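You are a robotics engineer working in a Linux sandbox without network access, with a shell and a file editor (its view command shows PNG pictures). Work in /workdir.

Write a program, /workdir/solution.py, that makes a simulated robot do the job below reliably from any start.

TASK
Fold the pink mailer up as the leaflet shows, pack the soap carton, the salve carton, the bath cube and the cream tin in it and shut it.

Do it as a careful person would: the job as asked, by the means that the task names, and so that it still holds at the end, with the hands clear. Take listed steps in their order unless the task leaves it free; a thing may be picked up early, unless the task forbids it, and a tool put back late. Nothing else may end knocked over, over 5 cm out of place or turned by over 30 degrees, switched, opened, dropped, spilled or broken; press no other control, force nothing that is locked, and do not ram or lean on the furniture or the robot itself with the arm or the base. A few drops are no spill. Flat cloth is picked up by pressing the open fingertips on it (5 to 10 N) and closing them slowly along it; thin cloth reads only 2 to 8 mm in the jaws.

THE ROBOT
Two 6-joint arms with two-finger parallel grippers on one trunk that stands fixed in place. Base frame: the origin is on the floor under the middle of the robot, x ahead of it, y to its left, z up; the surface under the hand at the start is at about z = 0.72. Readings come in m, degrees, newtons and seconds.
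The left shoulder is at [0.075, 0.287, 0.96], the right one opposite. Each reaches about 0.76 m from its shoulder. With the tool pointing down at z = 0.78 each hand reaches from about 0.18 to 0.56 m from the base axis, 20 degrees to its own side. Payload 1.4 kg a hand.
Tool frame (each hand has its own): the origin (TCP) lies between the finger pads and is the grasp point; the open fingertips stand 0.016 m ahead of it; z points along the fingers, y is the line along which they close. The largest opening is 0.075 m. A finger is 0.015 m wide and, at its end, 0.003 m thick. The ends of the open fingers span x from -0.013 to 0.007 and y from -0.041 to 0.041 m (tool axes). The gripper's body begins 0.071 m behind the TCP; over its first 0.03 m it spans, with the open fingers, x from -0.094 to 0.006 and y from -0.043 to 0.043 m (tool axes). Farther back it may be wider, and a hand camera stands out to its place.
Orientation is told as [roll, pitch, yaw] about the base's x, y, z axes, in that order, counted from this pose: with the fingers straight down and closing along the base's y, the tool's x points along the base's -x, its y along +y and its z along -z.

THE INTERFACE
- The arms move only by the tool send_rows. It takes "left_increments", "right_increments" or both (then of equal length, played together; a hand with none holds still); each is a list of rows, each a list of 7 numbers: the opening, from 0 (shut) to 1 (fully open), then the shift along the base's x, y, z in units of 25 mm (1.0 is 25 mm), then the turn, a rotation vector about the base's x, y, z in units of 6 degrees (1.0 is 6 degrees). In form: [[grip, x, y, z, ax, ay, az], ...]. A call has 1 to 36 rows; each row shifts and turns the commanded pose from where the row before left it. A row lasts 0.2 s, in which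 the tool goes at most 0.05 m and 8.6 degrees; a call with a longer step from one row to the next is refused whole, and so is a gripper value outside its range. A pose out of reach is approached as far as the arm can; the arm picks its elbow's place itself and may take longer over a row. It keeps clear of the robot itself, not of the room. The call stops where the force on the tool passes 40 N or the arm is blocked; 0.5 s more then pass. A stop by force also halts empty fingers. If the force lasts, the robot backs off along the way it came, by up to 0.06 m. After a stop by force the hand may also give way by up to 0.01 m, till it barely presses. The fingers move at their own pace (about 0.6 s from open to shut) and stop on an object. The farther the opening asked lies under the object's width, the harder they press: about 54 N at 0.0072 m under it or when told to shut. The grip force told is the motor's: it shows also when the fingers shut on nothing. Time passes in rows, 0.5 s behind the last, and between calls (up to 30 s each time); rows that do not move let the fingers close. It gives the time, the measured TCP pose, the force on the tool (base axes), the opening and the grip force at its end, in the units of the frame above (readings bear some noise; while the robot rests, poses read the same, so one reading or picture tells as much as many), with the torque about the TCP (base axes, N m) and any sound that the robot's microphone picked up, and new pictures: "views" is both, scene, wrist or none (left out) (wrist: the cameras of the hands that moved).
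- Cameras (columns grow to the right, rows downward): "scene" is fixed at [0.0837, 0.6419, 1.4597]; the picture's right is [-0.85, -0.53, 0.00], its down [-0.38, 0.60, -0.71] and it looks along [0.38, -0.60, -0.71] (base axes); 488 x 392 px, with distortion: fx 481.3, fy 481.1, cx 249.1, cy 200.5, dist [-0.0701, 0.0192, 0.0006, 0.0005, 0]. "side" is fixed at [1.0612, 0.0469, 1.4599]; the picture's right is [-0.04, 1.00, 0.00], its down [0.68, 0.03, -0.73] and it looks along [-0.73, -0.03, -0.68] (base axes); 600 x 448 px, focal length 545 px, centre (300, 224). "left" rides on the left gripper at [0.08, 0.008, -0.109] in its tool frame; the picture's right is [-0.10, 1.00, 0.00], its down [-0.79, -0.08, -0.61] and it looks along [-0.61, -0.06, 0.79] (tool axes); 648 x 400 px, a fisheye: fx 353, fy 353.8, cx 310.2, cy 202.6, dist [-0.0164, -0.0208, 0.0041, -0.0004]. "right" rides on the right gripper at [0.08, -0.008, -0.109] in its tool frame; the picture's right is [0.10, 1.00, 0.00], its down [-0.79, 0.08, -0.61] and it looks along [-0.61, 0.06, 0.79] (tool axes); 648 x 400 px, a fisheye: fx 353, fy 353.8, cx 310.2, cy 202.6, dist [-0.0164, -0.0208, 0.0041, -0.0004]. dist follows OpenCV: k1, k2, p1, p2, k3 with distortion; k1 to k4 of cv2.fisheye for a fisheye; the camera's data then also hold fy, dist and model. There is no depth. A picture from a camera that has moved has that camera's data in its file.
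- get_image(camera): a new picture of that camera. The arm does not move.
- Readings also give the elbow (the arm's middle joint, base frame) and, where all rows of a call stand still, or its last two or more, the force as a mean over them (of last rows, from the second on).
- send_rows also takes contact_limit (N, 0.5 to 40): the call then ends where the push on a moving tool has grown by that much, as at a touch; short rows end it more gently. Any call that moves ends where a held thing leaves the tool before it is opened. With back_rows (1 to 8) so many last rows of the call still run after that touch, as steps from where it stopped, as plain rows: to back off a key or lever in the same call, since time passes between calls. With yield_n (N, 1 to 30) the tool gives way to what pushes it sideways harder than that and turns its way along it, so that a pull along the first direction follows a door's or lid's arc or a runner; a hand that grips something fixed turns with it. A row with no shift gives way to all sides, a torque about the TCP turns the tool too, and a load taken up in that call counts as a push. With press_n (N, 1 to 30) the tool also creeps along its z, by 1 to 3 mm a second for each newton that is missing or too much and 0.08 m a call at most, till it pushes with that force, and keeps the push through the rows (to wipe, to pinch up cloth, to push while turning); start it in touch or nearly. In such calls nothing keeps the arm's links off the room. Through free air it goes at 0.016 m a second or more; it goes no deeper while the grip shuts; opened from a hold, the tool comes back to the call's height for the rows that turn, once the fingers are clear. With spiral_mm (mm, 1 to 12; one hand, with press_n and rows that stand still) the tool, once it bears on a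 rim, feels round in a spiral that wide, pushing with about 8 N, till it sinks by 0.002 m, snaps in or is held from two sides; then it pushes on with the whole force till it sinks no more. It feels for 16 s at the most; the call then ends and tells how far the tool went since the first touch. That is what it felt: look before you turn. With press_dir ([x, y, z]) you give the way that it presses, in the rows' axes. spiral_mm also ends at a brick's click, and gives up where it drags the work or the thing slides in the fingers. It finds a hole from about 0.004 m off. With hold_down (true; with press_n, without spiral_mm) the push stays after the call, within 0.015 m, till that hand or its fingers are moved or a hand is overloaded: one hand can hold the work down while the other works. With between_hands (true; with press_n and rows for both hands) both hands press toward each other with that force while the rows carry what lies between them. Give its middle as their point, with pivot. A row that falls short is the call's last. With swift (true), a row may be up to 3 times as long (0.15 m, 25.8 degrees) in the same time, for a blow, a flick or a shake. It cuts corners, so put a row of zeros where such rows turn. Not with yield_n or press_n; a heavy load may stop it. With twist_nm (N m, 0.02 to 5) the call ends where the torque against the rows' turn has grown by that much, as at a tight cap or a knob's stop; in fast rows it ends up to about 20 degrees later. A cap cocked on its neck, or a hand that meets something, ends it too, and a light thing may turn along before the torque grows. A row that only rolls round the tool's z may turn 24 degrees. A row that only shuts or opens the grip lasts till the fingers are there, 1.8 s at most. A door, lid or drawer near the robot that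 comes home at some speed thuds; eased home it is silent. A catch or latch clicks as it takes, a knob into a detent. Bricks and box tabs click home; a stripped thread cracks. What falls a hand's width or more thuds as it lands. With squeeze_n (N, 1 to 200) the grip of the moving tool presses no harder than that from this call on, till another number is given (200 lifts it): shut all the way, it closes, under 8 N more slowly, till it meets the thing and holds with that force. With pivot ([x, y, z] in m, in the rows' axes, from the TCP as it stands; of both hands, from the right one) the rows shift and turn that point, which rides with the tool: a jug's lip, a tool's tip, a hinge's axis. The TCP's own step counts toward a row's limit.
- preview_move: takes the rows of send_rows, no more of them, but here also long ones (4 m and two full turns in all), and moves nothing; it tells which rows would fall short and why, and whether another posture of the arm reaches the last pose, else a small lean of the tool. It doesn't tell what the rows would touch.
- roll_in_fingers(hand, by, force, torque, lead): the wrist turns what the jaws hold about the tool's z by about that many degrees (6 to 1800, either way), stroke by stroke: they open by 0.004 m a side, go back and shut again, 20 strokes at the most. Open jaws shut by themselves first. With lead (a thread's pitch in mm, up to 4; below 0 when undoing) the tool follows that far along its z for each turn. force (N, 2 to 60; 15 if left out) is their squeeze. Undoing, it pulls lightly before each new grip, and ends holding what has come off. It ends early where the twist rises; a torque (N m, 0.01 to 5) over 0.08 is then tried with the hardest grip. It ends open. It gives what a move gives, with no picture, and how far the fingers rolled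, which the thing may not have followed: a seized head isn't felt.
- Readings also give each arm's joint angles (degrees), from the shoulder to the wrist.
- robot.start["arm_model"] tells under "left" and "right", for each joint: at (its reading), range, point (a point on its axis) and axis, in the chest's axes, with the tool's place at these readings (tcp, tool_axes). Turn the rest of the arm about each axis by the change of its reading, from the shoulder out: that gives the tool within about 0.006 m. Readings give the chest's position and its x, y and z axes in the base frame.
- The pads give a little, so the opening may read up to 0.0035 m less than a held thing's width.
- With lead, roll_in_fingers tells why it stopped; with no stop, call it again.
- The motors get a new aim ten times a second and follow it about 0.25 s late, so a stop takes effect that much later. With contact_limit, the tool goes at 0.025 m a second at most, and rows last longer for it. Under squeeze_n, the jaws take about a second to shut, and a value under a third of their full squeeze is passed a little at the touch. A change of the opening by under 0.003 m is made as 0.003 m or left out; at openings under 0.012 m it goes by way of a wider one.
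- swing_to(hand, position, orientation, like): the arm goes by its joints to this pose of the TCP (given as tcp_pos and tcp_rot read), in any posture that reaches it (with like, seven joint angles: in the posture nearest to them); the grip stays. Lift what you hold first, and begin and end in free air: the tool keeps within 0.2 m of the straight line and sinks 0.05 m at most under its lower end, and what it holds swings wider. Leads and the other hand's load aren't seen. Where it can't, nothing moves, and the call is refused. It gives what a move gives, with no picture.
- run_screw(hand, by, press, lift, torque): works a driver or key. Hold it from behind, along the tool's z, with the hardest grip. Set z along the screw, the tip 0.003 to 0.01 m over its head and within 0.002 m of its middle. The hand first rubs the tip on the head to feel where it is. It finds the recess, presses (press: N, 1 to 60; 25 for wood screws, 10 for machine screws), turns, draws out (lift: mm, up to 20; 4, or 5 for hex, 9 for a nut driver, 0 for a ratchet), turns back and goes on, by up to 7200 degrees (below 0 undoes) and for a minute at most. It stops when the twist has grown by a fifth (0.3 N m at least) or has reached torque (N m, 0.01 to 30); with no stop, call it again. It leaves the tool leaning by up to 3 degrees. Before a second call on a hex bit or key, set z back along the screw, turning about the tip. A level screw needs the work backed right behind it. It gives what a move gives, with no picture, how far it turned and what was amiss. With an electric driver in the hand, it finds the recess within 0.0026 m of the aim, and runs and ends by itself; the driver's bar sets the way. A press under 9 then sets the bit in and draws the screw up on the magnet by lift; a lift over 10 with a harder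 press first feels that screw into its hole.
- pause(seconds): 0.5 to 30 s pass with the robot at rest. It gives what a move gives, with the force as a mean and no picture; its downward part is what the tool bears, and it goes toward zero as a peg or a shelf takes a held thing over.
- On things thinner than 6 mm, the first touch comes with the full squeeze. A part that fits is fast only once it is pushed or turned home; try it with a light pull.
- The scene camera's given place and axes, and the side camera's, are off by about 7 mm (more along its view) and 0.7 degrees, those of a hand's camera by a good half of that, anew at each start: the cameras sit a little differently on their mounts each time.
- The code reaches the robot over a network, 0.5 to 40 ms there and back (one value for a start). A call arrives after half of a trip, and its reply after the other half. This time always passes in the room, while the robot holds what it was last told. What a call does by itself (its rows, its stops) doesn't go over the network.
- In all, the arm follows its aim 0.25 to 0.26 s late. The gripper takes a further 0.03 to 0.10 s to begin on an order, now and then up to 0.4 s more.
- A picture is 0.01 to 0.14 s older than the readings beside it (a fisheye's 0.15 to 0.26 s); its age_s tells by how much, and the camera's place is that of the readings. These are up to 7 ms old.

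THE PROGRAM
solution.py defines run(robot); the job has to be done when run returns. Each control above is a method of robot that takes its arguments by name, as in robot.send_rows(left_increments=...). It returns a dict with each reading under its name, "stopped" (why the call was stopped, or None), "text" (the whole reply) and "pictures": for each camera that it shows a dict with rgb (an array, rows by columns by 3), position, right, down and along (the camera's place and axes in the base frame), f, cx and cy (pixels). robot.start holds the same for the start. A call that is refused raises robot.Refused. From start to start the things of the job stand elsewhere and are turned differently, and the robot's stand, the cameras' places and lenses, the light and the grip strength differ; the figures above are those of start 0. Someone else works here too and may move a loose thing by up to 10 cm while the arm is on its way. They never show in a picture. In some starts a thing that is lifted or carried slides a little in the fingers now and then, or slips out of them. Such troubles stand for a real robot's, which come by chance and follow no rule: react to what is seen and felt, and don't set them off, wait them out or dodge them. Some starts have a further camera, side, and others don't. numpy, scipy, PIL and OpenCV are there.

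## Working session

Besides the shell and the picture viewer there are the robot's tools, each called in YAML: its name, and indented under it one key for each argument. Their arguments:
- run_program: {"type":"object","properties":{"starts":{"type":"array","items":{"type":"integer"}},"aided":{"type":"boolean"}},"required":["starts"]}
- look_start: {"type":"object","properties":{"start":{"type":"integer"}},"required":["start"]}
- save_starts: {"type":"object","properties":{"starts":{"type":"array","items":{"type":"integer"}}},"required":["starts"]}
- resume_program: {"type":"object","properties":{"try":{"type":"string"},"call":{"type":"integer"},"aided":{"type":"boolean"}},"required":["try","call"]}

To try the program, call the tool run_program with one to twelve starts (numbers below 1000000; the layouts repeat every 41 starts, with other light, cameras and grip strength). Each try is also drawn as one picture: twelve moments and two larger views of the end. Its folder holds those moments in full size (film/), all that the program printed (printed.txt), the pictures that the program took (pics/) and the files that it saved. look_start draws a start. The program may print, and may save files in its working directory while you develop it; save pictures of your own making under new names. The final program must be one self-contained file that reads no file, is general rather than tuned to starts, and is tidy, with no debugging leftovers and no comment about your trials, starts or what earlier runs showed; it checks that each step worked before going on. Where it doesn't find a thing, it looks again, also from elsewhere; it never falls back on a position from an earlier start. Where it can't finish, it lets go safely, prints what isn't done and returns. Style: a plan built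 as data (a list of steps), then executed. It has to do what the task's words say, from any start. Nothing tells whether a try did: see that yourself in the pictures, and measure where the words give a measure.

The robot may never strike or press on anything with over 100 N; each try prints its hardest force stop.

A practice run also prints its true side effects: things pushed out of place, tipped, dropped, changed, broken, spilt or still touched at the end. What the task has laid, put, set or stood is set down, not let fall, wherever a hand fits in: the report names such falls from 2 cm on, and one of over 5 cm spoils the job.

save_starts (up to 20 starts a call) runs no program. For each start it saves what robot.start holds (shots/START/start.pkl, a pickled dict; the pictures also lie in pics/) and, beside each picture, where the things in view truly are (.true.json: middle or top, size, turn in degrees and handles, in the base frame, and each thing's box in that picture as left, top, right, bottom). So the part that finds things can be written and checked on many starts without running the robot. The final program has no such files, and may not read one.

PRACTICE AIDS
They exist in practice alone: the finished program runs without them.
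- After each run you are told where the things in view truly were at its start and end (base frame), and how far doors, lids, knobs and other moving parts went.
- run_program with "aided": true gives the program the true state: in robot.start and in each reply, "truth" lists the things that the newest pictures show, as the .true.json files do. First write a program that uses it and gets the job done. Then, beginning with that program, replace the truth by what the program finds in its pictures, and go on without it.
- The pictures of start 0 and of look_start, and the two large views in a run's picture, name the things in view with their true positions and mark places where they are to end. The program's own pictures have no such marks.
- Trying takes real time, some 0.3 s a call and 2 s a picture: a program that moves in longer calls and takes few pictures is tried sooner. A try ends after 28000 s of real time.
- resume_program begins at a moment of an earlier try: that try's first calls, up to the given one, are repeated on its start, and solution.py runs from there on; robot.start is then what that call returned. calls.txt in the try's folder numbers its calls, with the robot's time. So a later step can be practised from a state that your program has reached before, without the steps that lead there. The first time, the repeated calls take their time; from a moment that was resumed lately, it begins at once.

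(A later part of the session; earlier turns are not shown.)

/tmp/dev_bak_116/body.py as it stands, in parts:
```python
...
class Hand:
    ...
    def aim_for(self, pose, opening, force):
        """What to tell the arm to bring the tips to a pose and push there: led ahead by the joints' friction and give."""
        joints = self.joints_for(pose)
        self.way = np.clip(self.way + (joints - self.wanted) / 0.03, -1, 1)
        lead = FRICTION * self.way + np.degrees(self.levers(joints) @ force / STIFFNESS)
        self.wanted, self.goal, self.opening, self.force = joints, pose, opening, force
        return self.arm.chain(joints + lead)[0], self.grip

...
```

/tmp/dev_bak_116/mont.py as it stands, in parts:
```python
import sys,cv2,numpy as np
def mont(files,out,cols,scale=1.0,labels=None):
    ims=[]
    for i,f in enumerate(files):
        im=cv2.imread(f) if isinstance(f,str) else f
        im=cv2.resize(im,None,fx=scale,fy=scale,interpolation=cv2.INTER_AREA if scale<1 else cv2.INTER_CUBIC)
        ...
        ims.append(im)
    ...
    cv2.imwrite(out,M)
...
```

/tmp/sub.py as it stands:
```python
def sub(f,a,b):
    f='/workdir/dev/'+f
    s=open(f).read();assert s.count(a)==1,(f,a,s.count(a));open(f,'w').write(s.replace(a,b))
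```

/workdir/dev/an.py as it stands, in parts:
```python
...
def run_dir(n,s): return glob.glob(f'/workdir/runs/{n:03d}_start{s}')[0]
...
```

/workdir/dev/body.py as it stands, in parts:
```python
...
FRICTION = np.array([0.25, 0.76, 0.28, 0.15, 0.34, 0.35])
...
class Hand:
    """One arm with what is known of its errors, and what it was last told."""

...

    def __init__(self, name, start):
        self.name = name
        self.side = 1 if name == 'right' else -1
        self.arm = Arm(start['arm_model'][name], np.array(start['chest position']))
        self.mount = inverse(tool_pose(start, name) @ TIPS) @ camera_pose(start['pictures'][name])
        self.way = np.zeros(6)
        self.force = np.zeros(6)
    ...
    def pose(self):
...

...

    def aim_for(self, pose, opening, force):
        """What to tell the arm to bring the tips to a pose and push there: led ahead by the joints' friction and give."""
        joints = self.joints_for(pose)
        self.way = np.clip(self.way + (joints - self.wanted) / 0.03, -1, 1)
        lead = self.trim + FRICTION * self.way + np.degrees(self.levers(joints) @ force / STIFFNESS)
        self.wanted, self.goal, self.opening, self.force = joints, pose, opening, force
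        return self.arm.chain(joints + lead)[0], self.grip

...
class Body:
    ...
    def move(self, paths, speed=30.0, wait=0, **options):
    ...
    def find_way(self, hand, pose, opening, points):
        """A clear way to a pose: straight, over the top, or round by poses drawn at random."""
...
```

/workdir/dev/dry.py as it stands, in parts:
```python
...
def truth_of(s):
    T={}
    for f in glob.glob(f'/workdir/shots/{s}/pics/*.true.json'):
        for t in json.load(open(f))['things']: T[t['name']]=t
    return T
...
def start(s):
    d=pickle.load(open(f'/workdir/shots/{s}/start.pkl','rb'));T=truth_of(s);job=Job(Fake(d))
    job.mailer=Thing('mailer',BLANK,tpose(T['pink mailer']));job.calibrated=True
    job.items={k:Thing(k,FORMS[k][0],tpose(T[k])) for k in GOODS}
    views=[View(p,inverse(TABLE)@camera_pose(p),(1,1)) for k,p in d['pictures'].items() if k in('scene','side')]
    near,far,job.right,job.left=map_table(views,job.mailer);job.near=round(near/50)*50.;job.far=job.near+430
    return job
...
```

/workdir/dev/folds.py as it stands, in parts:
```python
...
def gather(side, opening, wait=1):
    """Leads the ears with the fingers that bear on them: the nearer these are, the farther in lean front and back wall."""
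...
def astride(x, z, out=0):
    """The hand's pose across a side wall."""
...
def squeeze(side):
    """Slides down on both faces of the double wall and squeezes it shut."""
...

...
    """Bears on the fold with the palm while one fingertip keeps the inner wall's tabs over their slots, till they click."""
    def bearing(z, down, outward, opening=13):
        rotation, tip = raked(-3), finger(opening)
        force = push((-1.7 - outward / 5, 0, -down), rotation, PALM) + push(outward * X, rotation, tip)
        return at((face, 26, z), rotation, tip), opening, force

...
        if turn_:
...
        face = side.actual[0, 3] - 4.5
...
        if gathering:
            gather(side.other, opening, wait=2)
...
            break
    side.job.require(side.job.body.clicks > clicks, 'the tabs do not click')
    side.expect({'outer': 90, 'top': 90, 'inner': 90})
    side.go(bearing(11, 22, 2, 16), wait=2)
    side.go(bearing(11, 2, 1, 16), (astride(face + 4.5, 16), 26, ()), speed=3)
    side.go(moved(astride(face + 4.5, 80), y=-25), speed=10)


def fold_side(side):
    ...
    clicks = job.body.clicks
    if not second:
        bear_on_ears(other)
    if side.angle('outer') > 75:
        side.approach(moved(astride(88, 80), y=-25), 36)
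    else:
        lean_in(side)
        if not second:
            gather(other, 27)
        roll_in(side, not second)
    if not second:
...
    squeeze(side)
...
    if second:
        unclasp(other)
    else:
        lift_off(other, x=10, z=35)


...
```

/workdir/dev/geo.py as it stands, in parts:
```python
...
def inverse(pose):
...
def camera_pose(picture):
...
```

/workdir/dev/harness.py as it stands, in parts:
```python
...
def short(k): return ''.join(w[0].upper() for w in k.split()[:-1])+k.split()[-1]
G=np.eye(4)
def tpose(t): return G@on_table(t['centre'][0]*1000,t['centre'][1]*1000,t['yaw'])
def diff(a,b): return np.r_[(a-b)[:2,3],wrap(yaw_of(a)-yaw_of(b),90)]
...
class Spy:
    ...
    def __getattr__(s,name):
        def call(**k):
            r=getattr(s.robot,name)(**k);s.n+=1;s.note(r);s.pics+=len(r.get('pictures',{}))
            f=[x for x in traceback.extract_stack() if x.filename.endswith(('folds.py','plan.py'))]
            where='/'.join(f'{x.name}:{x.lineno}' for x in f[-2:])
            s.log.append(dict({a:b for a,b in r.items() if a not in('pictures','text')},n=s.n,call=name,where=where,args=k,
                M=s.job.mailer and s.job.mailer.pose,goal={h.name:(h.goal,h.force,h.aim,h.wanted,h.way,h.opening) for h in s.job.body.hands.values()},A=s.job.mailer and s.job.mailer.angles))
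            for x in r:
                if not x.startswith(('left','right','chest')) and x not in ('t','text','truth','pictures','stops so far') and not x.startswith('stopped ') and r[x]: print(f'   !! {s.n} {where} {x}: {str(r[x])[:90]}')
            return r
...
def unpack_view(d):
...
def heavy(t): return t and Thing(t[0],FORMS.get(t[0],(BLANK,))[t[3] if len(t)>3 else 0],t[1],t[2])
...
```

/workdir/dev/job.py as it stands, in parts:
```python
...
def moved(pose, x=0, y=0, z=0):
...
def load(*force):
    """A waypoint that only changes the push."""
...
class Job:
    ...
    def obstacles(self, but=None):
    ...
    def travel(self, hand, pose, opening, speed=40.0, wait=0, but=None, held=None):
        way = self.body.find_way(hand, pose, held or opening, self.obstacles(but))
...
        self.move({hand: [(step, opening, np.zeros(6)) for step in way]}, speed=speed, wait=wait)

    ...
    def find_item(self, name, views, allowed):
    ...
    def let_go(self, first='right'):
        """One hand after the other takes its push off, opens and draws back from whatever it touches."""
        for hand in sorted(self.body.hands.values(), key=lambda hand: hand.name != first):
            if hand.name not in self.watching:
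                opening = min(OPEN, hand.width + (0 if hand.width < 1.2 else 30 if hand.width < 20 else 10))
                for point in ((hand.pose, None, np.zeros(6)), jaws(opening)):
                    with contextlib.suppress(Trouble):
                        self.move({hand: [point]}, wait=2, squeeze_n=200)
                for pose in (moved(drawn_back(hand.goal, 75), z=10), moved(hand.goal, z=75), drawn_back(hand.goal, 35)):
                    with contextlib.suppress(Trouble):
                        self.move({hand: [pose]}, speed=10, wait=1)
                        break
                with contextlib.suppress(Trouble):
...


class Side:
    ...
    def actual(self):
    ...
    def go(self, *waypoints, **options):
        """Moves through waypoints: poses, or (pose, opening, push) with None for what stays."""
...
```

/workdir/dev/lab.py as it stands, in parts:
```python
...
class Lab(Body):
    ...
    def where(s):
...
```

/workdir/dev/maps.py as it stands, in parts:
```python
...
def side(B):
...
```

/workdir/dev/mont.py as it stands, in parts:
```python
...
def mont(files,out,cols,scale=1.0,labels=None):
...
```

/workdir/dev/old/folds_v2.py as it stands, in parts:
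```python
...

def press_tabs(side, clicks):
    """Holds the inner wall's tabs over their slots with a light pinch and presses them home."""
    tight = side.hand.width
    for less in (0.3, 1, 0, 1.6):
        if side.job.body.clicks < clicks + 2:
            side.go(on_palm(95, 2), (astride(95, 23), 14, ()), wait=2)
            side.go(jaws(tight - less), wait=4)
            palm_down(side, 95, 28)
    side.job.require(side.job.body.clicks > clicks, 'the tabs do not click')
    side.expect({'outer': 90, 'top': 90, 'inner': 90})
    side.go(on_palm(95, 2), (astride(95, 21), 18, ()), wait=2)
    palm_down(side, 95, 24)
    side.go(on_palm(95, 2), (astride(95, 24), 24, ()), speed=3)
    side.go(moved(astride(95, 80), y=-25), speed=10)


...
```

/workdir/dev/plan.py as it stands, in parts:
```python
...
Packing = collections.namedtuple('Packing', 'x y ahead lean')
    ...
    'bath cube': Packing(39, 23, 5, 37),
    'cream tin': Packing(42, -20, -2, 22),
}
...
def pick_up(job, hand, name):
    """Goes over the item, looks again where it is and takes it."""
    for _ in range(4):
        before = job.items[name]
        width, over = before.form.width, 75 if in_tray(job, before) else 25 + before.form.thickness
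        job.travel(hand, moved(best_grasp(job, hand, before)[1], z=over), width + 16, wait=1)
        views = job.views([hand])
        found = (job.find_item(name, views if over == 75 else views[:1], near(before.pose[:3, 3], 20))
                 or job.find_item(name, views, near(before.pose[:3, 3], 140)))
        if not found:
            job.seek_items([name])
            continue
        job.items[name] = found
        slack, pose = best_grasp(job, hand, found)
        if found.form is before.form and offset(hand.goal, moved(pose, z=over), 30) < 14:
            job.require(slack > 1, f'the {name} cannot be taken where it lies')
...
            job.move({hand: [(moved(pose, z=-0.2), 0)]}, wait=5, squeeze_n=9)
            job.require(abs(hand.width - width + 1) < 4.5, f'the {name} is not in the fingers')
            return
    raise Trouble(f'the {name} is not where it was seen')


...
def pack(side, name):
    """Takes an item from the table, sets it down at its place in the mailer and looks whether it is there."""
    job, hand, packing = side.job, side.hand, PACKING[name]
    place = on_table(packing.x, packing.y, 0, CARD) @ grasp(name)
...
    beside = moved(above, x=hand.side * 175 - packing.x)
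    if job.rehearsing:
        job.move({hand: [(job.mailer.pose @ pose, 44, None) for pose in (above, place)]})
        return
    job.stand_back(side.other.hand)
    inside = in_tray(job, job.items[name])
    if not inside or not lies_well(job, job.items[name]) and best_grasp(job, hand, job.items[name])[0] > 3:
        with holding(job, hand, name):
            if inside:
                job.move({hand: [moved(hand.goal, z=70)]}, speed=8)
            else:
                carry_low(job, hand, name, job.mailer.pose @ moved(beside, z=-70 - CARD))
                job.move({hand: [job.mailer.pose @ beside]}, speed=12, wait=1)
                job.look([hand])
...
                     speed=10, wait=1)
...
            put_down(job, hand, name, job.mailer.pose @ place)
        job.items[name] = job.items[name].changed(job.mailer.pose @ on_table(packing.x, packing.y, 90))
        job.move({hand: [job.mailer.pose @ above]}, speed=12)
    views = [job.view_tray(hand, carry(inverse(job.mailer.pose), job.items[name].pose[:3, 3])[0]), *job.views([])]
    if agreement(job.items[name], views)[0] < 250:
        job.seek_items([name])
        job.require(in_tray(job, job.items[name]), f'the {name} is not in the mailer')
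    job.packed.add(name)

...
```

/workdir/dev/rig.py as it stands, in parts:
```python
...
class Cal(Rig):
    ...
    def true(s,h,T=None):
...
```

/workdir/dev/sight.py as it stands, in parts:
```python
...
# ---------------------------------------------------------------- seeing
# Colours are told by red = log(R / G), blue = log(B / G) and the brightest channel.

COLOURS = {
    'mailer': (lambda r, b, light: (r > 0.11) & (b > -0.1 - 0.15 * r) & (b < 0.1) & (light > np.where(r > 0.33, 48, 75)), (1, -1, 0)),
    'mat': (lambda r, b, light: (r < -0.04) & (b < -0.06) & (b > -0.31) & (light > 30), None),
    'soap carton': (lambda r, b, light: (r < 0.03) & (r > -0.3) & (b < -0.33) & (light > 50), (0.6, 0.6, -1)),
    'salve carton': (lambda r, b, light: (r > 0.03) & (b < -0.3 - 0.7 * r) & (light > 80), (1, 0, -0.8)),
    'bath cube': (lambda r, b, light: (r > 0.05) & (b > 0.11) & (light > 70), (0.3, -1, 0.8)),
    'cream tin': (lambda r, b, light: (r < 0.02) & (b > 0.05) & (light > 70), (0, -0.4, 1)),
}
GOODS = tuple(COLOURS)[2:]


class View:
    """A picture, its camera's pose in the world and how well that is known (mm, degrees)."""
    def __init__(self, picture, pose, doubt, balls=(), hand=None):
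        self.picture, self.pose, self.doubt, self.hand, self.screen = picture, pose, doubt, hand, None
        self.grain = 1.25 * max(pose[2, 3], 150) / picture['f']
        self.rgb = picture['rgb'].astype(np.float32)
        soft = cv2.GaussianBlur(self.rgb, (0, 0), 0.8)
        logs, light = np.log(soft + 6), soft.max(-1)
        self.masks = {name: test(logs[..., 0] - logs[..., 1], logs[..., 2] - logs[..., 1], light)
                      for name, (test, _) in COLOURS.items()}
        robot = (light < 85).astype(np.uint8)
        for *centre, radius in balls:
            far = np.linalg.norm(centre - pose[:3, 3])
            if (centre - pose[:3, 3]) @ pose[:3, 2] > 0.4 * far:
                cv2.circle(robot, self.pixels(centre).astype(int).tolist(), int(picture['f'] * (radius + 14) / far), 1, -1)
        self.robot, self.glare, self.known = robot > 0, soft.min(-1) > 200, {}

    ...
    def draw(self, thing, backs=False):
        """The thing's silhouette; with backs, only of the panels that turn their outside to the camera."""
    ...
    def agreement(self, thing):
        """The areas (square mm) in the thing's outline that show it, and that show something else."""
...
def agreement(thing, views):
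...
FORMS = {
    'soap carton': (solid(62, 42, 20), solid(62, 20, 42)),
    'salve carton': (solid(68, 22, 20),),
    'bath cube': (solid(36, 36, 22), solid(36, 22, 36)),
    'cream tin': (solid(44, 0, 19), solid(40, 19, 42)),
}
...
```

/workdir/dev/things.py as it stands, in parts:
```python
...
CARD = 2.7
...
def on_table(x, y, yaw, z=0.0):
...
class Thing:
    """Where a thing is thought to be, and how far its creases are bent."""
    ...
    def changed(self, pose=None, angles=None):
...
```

```bash
cd /workdir/dev; cat > /tmp/e.py <<'E'
import sys; sys.path.insert(0,'/tmp')
from sub import sub
sub('folds.py','def press_tabs(side, clicks):','def press_tabs(side, clicks, gathering):')
sub('folds.py','''    for down, outward in ((22, 7), (25, 9), (27, 7), (27, 11)):
        face = side.actual[0, 3] - 4.5
        side.go(bearing(16, 0, outward), wait=3, speed=4)
        side.go(bearing(12, 6, outward), bearing(11, down, outward), speed=2, wait=3)
        if side.job.body.clicks >= clicks + 2 or outward > 10:
            break
        side.go(bearing(16, 0, 4), (astride(face + 4.5, 16), 0, ()), speed=4, wait=3)
''','''    for turn_, opening in enumerate((16, 12, 12)):
        if turn_:
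            side.go(bearing(16, 4, 4), (astride(face + 4.5, 16), 0, ()), speed=4, wait=3)
        face = side.actual[0, 3] - 4.5
        side.go(bearing(16, 2, 6.5), wait=3, speed=4)
        side.go(bearing(12, 8, 7), bearing(11, 22, 7 + turn_), speed=2, wait=3)
        if gathering:
            gather(side.other, opening, wait=2)
        if side.job.body.clicks >= clicks + 2:
            break
''')
sub('folds.py','''        gather(other, 27)
    squeeze(side)
    press_tabs(side, clicks)''','''        gather(other, 22)
    squeeze(side)
    press_tabs(side, clicks, not second)''')
sub('job.py','''                        self.move({hand: [pose]}, speed=10, wait=1)
                        break
''','''                        self.move({hand: [pose]}, speed=10, wait=1)
                        break
                with contextlib.suppress(Trouble):
                    self.move({hand: [moved(hand.goal, z=35)]}, speed=12, wait=1)
''')
sub('body.py','    empty_at, aim_is_sure = 1.2, True','    empty_at, aim_is_sure, trim = 1.2, True, 0.0')
sub('body.py','''    def aim_for(self''','''    def take_up_lag(self):
        """Leads the joints from now on by what they have fallen short."""
        self.trim = np.clip(self.trim + 0.9 * (self.wanted - self.joints), -1.5, 1.5)

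    def aim_for(self''')
sub('body.py','lead = FRICTION * self.way + np','lead = self.trim + FRICTION * self.way + np')
sub('job.py','''        way = self.body.find_way(hand, pose, held or opening, self.obstacles(but))
''','''        way = self.body.find_way(hand, pose, held or opening, self.obstacles(but))
        hand.trim = 0.0
''')
sub('plan.py','''            job.move({hand: [moved(pose, z=over - 17), pose]}, speed=8, wait=1)
''','''            job.move({hand: [moved(pose, z=over - 12), moved(pose, z=found.form.thickness)]}, speed=8, wait=1)
            hand.take_up_lag()
            job.move({hand: [pose]}, speed=7, wait=1)
''')
sub('plan.py','''    above = moved(place, y=-12, z=70)
''','''    above = moved(place, y=-12 * (packing.y > 0), z=70)
''')
sub('plan.py','''            job.move({hand: [job.mailer.pose @ pose for pose in (above, moved(place, z=25))]}, speed=10)
''','''            job.move({hand: [job.mailer.pose @ pose for pose in (above, moved(place, z=52), moved(place, z=30))]},
                     speed=10, wait=1)
            hand.take_up_lag()
''')
sub('plan.py',"'cream tin': Packing(42, -19, -2, 22)","'cream tin': Packing(42, -20, -2, 22)")
E
python3 /tmp/e.py; cd /workdir; for s in 30 9 21 12 33 0 13 37; do grep -h " tray \|NONE" runs/119_start$s/out.txt | cut -c1-120 | sed "s/^/$s/"; done; ls runs/119_start12/looks | grep tray
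```

```text
30  502 tray soap [1514.    2.] at [-42.  -0.  90.] z13
30  527 tray salv [963. 147.] at [ 4. -3. 90.] z13
30  552 tray bath [23. 33.] at [38. 21. -0.] z14
30  557 tray bath [488.  25.] at [38. 21. -0.] z14
30  561 tray bath [ 6. 42.] at [38. 21. -0.] z14
30  592 tray crea [908.  12.] at [ 44. -31.  97.] z23
21  421 tray soap [1411.  307.] at [-44.  -3. -91.] z13
21  446 tray salv [1207.  159.] at [  2.   0. -89.] z13
21  471 tray bath [0. 0.] at [38. 23.  0.] z14
21  478 tray bath [112.  52.] at [38. 23.  0.] z14
21  482 tray bath [479.  11.] at [38. 23.  0.] z14
21  513 tray crea [1260.   22.] at [  43.  -22. -100.] z12
21  816 find bath 1v NONE
21  816 find bath 3v NONE
12  149 find bath 1v NONE
12  482 tray soap [485.  74.] at [-45.   0.  90.] z13
12  507 tray salv [778.  89.] at [-1. -1. 90.] z13
12  519 find bath 1v NONE
12  523 find bath 1v NONE
12  523 find bath 3v NONE
12  541 find bath 1v NONE
12  555 tray bath [0. 0.] at [35. 21.  1.] z14
12  561 tray bath [472.  33.] at [35. 21.  1.] z14
12  565 tray bath [0. 0.] at [35. 21.  1.] z14
12  596 tray crea [832. 111.] at [ 44. -25.  77.] z12
33  421 tray soap [1008.   47.] at [-45.  -2. -91.] z13
33  446 tray salv [1077.   99.] at [ 4. -3. 90.] z13
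33  472 tray bath [196.   0.] at [37. 19. -1.] z14
33  478 tray bath [577.  13.] at [37. 19. -1.] z14
33  481 tray bath [286.   0.] at [37. 19. -1.] z14
33  513 tray crea [1233.   72.] at [ 44. -22.  99.] z12
0  190 find crea 1v NONE
0  432 tray soap [1509.    0.] at [-44.  -0. -91.] z13
0  457 tray salv [1018.   19.] at [ -0.   1. -91.] z13
0  483 tray bath [34.  7.] at [36. 20. -1.] z14
0  489 tray bath [522. 123.] at [36. 20. -1.] z14
0  493 tray bath [7. 0.] at [36. 20. -1.] z14
0  524 tray crea [635.   4.] at [ 41. -27. 101.] z12
13  461 find soap 1v NONE
13  479 tray soap [577.   4.] at [-45.  -4. -90.] z13
13  504 tray salv [556.  30.] at [ 5. -3. 90.] z13
13  529 tray bath [0. 0.] at [38. 20.  0.] z14
13  534 tray bath [65.  0.] at [38. 20.  0.] z14
13  537 tray bath [109.   0.] at [38. 20.  0.] z14
13  568 tray crea [703.  17.] at [ 44. -24.   6.] z12
37  419 find soap 1v NONE
37  433 tray soap [1072.    6.] at [-43.   2.  88.] z13
37  458 tray salv [873.  58.] at [ 0. -1. 90.] z13
37  483 tray bath [0. 0.] at [38. 21. -1.] z14
37  488 tray bath [36.  0.] at [38. 21. -1.] z14
37  491 tray bath [0. 0.] at [38. 21. -1.] z14
37  523 tray crea [446.  31.] at [ 44. -31.  93.] z12
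tray0482.pkl
tray0507.pkl
tray0526.pkl
tray0529.pkl
tray0555.pkl
tray0561.pkl
tray0565.pkl
tray0596.pkl
```

```bash
cd /workdir/dev; cat > /tmp/t.py <<'E'
from an import *
from mont import mont
ims=[];L=[]
for s,n in ((12,555),(13,529),(37,483),(21,471),(13,568),(30,592)):
    d=pickle.load(open(run_dir(119,s)+f'/looks/tray{n:04d}.pkl','rb'));v=unpack_view(d['views'][0]);H.G[:]=d['G']
    im=v.picture['rgb'][:,:,::-1].copy()
    for k in ('bath cube','cream tin'):
        t=d['truth'][k];it=Thing(k,FORMS[k][0],moved(tpose(t),z=CARD));m=v.draw(it)
        cs=cv2.findContours(m,cv2.RETR_EXTERNAL,cv2.CHAIN_APPROX_NONE)[0];cv2.drawContours(im,cs,-1,(0,255,255),1)
        if k=='bath cube': 
            px=v.rgb[cv2.erode(m,np.ones((5,5)))>0];lg=np.log(px+6);print(s,n,np.median(px,0),np.percentile(lg[:,0]-lg[:,1],[20,50,80])*100,np.percentile(lg[:,2]-lg[:,1],[20,50,80])*100)
    ims.append(im[:330,100:560]);L.append(f'{s} {n}')
mont(ims,'/tmp/m.png',3,1.0,L)
E
python3 - < /tmp/t.py
```

```text
12 555 [32. 18. 21.] [40.5 46.4 61.1] [ 6.9 10.9 15.4]
13 529 [41. 27. 37.] [29.3 36.8 47.5] [26.5 30.2 32.9]
37 483 [30. 18. 26.] [30.1 37.3 47.5] [21.4 26.8 31.8]
21 471 [50. 34. 45.] [30.3 33.6 50.3] [24.  27.  30.4]
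13 568 [46. 36. 45.] [24.  28.8 35.7] [17.2 21.1 24.3]
30 592 [54. 36. 47.] [27.4 32.7 36.4] [21.3 26.1 30.1]
```

View /tmp/m.png

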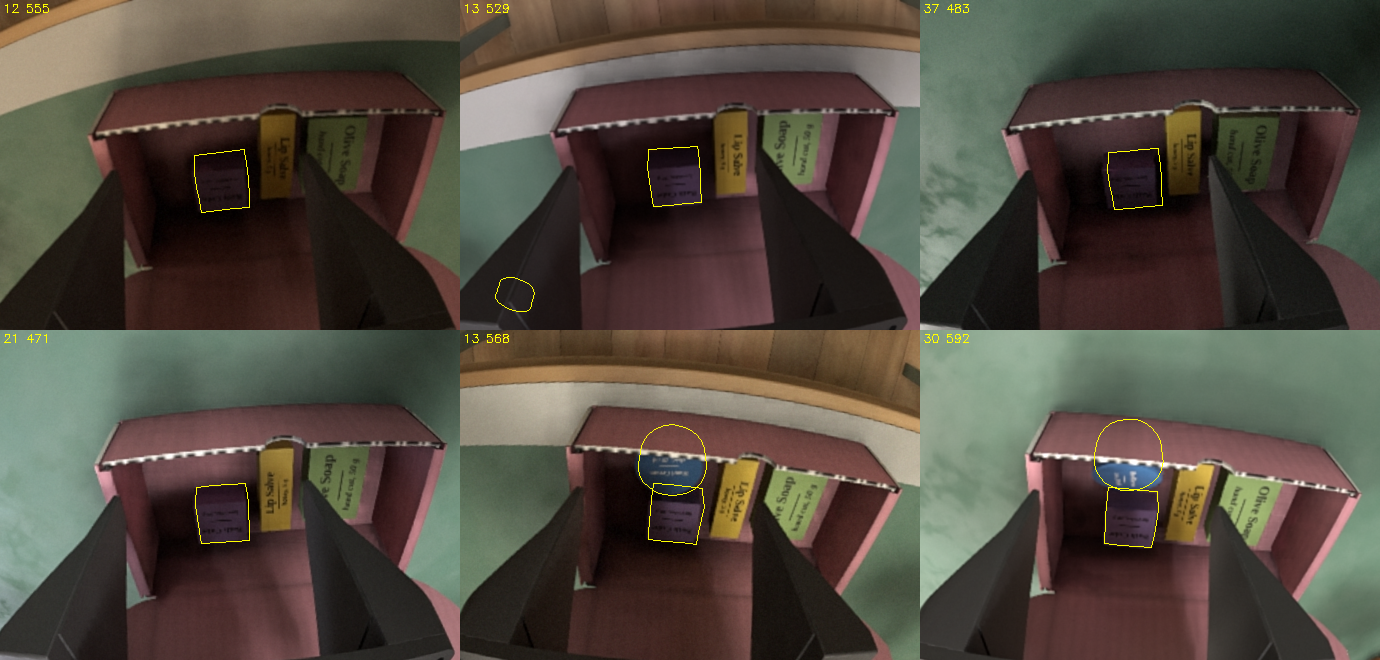

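```bash
cd /workdir/dev; cat > /tmp/t.py <<'E'
from an import *
def rb(v):
    soft=cv2.GaussianBlur(v.rgb,(0,0),0.8);lg=np.log(soft+6);return lg[...,0]-lg[...,1],lg[...,2]-lg[...,1],soft.max(-1)
def q(a): return (100*np.percentile(a,[15,50,85])).round().astype(int)
for s in (12,13,37,21,30,0,33):
    for f in sorted(glob.glob(run_dir(119,s)+'/looks/tray*.pkl'))[-4:-2]+[f for f in sorted(glob.glob(run_dir(119,s)+'/looks/item*.pkl')) if pickle.load(open(f,'rb'))['name']=='bath cube'][:1]:
        d=pickle.load(open(f,'rb'));v=unpack_view(d['views'][0]);H.G[:]=d['G'];t=d['truth']['bath cube'];M=heavy(d['before'])
        it=Thing('bath cube',FORMS['bath cube'][0],moved(tpose(t),z=CARD*('tray' in f)));m=v.draw(it);r,b,l=rb(v)
        inn=(cv2.erode(m,np.ones((7,7)))>0)&~((abs(r)<0.06)&(abs(b)<0.08));ring=(cv2.dilate(m,np.ones((45,45)))>0)&(cv2.dilate(m,np.ones((11,11)))==0)&(b>-0.2)&(r>0.2)
        mat=v.masks['mat']&(l>60)
        if inn.sum()<20: continue
        print(s,f[-12:-4],'mat',q(r[mat])[1],q(b[mat])[1],'cube r',q(r[inn]),'b',q(b[inn]),'l',int(np.median(l[inn])),*(['card r',q(r[ring]),'b',q(b[ring]),'l',int(np.median(l[ring]))] if ring.sum()>50 else []))
E
python3 - < /tmp/t.py
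```

```text
12 tray0555 mat -10 -28 cube r [41 45 64] b [ 8 11 15] l 32 card r [46 53 66] b [-17 -11  -7] l 23
12 tray0561 mat -10 -28 cube r [24 30 44] b [-23  17  21] l 47 card r [43 44 53] b [-12  -7  -6] l 102
12 em0149_2 mat -10 -27 cube r [23 25 27] b [ 5  9 12] l 89
13 tray0529 mat -18 -11 cube r [29 37 48] b [26 31 33] l 41 card r [45 51 64] b [-2  3  7] l 27
13 tray0534 mat -18 -11 cube r [16 30 44] b [-2 24 30] l 43 card r [36 39 57] b [-1  8  9] l 63
13 em0515_7 mat -17 -10 cube r [17 18 20] b [20 25 28] l 120
37 tray0483 mat -18 -14 cube r [30 37 49] b [22 27 32] l 31 card r [33 42 67] b [-4  2  5] l 33
37 tray0488 mat -20 -15 cube r [10 22 32] b [-9 27 32] l 27 card r [31 34 59] b [0 4 6] l 66
37 em0126_1 mat -20 -14 cube r [ 4 14 16] b [11 23 26] l 121
21 tray0471 mat -19 -12 cube r [30 33 51] b [24 27 31] l 49 card r [36 43 59] b [-3  2  4] l 50
21 tray0478 mat -19 -13 cube r [ 9 29 42] b [-4 19 27] l 47 card r [34 38 54] b [-2  4  5] l 97
21 em0457_4 mat -18 -12 cube r [14 16 17] b [16 23 27] l 125
30 tray0552 mat -10 -21 cube r [39 43 58] b [11 15 21] l 56 card r [42 58 72] b [-15  -8  -3] l 52
30 tray0557 mat -11 -22 cube r [18 31 43] b [-16  11  22] l 50 card r [39 42 62] b [-13  -4  -2] l 117
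30 em0128_1 mat -10 -21 cube r [20 23 24] b [ 6 13 16] l 126
0 tray0483 mat -14 -21 cube r [33 37 52] b [13 17 20] l 54 card r [39 54 65] b [-13  -7  -5] l 54
0 tray0489 mat -15 -23 cube r [13 27 42] b [-16  14  22] l 49 card r [38 40 59] b [-7 -5 -4] l 117
0 em0148_0 mat -16 -23 cube r [20 21 23] b [ 7 16 20] l 112
33 tray0472 mat -9 -21 cube r [39 43 63] b [17 20 24] l 57 card r [46 61 71] b [-14  -9  -5] l 43
33 tray0478 mat -9 -22 cube r [20 34 51] b [-14  18  23] l 54 card r [37 45 63] b [-14  -5  -4] l 105
33 em0458_4 mat -9 -22 cube r [24 25 27] b [ 6 12 19] l 80
```

```bash
cd /workdir/dev; cat > /tmp/e.py <<'E'
import sys; sys.path.insert(0,'/tmp')
from sub import sub
sub('sight.py',"""        self.masks = {name: test(logs[..., 0] - logs[..., 1], logs[..., 2] - logs[..., 1], light)
                      for name, (test, _) in COLOURS.items()}
""","""        tint = np.stack([logs[..., 0] - logs[..., 1], logs[..., 2] - logs[..., 1]])
        self.masks = {name: COLOURS[name][0](*tint, light) for name in ('mailer', 'mat')}
        mat = self.masks['mat'] & (light > 60)
        if mat.sum() > 3000:
            tint -= (np.median(tint[:, mat], axis=1) - MAT_TINT)[:, None, None]
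        self.masks.update({name: COLOURS[name][0](*tint, light) for name in GOODS})
""")
sub('sight.py',"(r > 0.05) & (b > 0.11) & (light > 70)","(r > 0.05) & (b > 0.09) & (light > np.where((r > 0.2) & (b > 0.12), 20, 60))")
sub('sight.py',"GOODS = tuple(COLOURS)[2:]\n","GOODS = tuple(COLOURS)[2:]\nMAT_TINT = (-0.14, -0.19)\n")
sub('sight.py',"and the brightest channel.\n","and the brightest channel;\n# for the goods, the camera's cast is first taken out by means of the green mat.\n")
E
python3 /tmp/e.py; cat > /tmp/t.py <<'E'
from an import *
import json
R=collections.defaultdict(list);T=[]
for s in range(0,40):
    d=pickle.load(open(f'/workdir/shots/{s}/start.pkl','rb'))
    for f in glob.glob(f'/workdir/shots/{s}/pics/*.true.json'):
        c=f.split('_')[-1].split('.')[0];p=d['pictures'][c];v=View(p,inverse(TABLE)@camera_pose(p),(1,1));tr={t['name']:t for t in json.load(open(f))['things']}
        for k in GOODS:
            m=v.masks[k].copy()
            if k in tr:
                l,t,r,b=[int(x) for x in next(x for kk,x in tr[k].items() if 'box' in kk)];share=m[max(t,0):b,max(l,0):r].mean();m[max(0,t-4):b+4,max(0,l-4):r+4]=0
            else: share=np.nan
            big=cv2.morphologyEx(m.astype(np.uint8),cv2.MORPH_OPEN,np.ones((3,3))).sum()
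            R[k,c[0]=='s'].append((share,big,s,c))
for k,v in R.items():
    a=np.array([x[:2] for x in v]);print(k,'share',np.nanpercentile(a[:,0],[0,5,50])*100,'false',np.percentile(a[:,1],[50,90,100]),max(v,key=lambda x:x[1])[2:])
for s in (12,13,37,21,30,0,33):
    o=[]
    for f in sorted(glob.glob(run_dir(119,s)+'/looks/tray*.pkl')):
        d=pickle.load(open(f,'rb'));v=unpack_view(d['views'][0]);H.G[:]=d['G'];M=heavy(d['before']);v.screen=M
        t=d['truth']['bath cube'];it=Thing('bath cube',FORMS['bath cube'][0],moved(tpose(t),z=CARD))
        if np.linalg.norm((it.pose-M.pose)[:2,3])<80: o.append(v.agreement(it).round())
        else: o.append(('empty',v.agreement(it.changed(M.pose@on_table(39,23,0,CARD))).round()))
    print(s,*o)
E
python3 - < /tmp/t.py
```

```text
Traceback (most recent call last):
  File "<stdin>", line 11, in <module>
StopIteration
```

```bash
cd /workdir/dev; python3 -c "
import json;print([t for t in json.load(open('/workdir/shots/3/pics/000_side.true.json'))['things'] if 'cube' in t['name']])"
```

```text
[{'name': 'bath cube', 'centre': [0.456, 0.406, 0.731], 'size': [0.036, 0.036, 0.022], 'yaw': -93.0, 'tilt': 0, 'foot_top_z': [0.72, 0.742], 'box': [201, 377, 229, 406]}]
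```

```bash
cd /workdir/dev; sed -i "s/if k in tr:/if k in tr and 'box' in tr[k]:/" /tmp/t.py; python3 - < /tmp/t.py
```

```text
('soap carton', True) share [35.9 47.3 65.7] false [  0.   24.2 132. ] (28, 'side')
('salve carton', True) share [11.7 38.2 57.1] false [  40.5  400.1 1212. ] (28, 'side')
('bath cube', True) share [35.1 46.1 55.2] false [  0.   75.2 453. ] (24, 'scene')
('cream tin', True) share [ 0.   6.4 64.9] false [  0.  122.1 473. ] (38, 'side')
('soap carton', False) share [ 2.  40.  52.9] false [   0.    0. 1013.] (30, 'right')
('salve carton', False) share [ 0.   0.  39.3] false [  6.  76. 222.] (26, 'right')
('bath cube', False) share [38.2 44.3 58.3] false [0. 0. 0.] (0, 'right')
('cream tin', False) share [ 0.   0.  44.4] false [0. 0. 0.] (0, 'right')
12 ('empty', array([  0., 840.])) ('empty', array([0., 0.])) ('empty', array([  0., 783.])) ('empty', array([0., 0.])) [1362.    0.] [1011.    0.] [1618.    0.] [1359.    0.]
13 ('empty', array([  0., 601.])) ('empty', array([0., 0.])) [1473.    0.] [802.   1.] [1634.    0.] [1339.    0.]
37 ('empty', array([  0., 498.])) ('empty', array([0., 0.])) [1452.    0.] [836.   0.] [1608.    0.] [1274.    0.]
21 ('empty', array([  0., 424.])) ('empty', array([0., 1.])) [1632.    0.] [706.   4.] [1578.    1.] [1378.    0.]
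30 ('empty', array([  0., 928.])) ('empty', array([0., 0.])) [1388.   26.] [857.  13.] [1575.   33.] [1625.    0.]
0 ('empty', array([  0., 822.])) ('empty', array([0., 0.])) [1616.    4.] [892.  61.] [1602.    0.] [1343.    0.]
33 ('empty', array([  0., 910.])) ('empty', array([0., 0.])) [1562.   10.] [905.  23.] [1671.    7.] [1442.    0.]<stdin>:11: RuntimeWarning: Mean of empty slice.
numpy/_core/_methods.py:144: RuntimeWarning: invalid value encountered in scalar divide
  ret = ret.dtype.type(ret / rcount)
```

```bash
cd /workdir/dev; cat > /tmp/t.py <<'E'
from an import *
from mont import mont
ims=[];Ls=[]
for s in (12,13,37,21,30,0,33,9,7,24):
    o=[]
    for f in sorted(glob.glob(run_dir(119,s)+'/looks/item*.pkl')):
        d=pickle.load(open(f,'rb'))
        if len(d['views'])>3: continue
        V=[unpack_view(x) for x in d['views']];H.G[:]=d['G'];M=heavy(d['before']);k=d['name']
        for v in V: v.screen=M
        it=find_item(k,FORMS[k][:1],V,d['allowed']);t=tpose(d['truth'][k])
        e=None if it is None else np.linalg.norm(diff(it.pose,t)[:2])
        o.append(f"{k[:4]}{len(V)}:"+('NONE' if it is None else f'{e:.1f}'))
        if it is None and len(V)==1:
            im=V[0].picture['rgb'][:,:,::-1].copy();cs=cv2.findContours(V[0].draw(Thing(k,FORMS[k][0],t)),0,1)[0];cv2.drawContours(im,cs,-1,(0,255,255),1);ims.append(im);Ls.append(f'{s} {f[-12:]} {k}')
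    print(s,*o)
if ims: mont(ims[:6],'/tmp/m.png',3,0.7,Ls)
E
python3 - < /tmp/t.py
```

```text
12 salv1:2.9 soap1:4.0 bath1:1.8 bath3:1.8 soap1:3.4 salv1:4.3 bath1:2.6 bath3:2.4 bath1:3.1 bath3:2.6 bath1:0.5 bath3:0.7 crea1:4.1
13 soap1:2.8 salv1:1.4 crea1:3.1 soap1:NONE soap3:4.2 soap1:3.6 salv1:4.2 bath1:6.0 crea1:4.3
37 soap1:0.3 bath1:1.6 crea1:1.8 soap1:2.1 soap3:2.0 salv1:2.9 bath1:1.0 crea1:2.5
21 crea1:3.8 salv1:3.8 soap1:1.9 salv1:5.7 bath1:1.0 crea1:4.9 bath1:NONE bath3:NONE
30 soap1:2.3 bath1:2.4 crea1:4.1 soap1:2.3 salv1:0.5 bath1:2.1 crea1:3.6
0 bath1:2.3 crea1:NONE crea3:2.2 crea1:3.7 soap1:2.3 salv1:3.7 bath1:3.0 crea1:4.7
33 salv1:3.2 crea1:4.4 soap1:4.0 salv1:5.4 bath1:3.1 crea1:4.3
9 salv1:3.9 crea1:1.3
7 salv1:5.6
24 soap1:2.0 soap1:1.9
```

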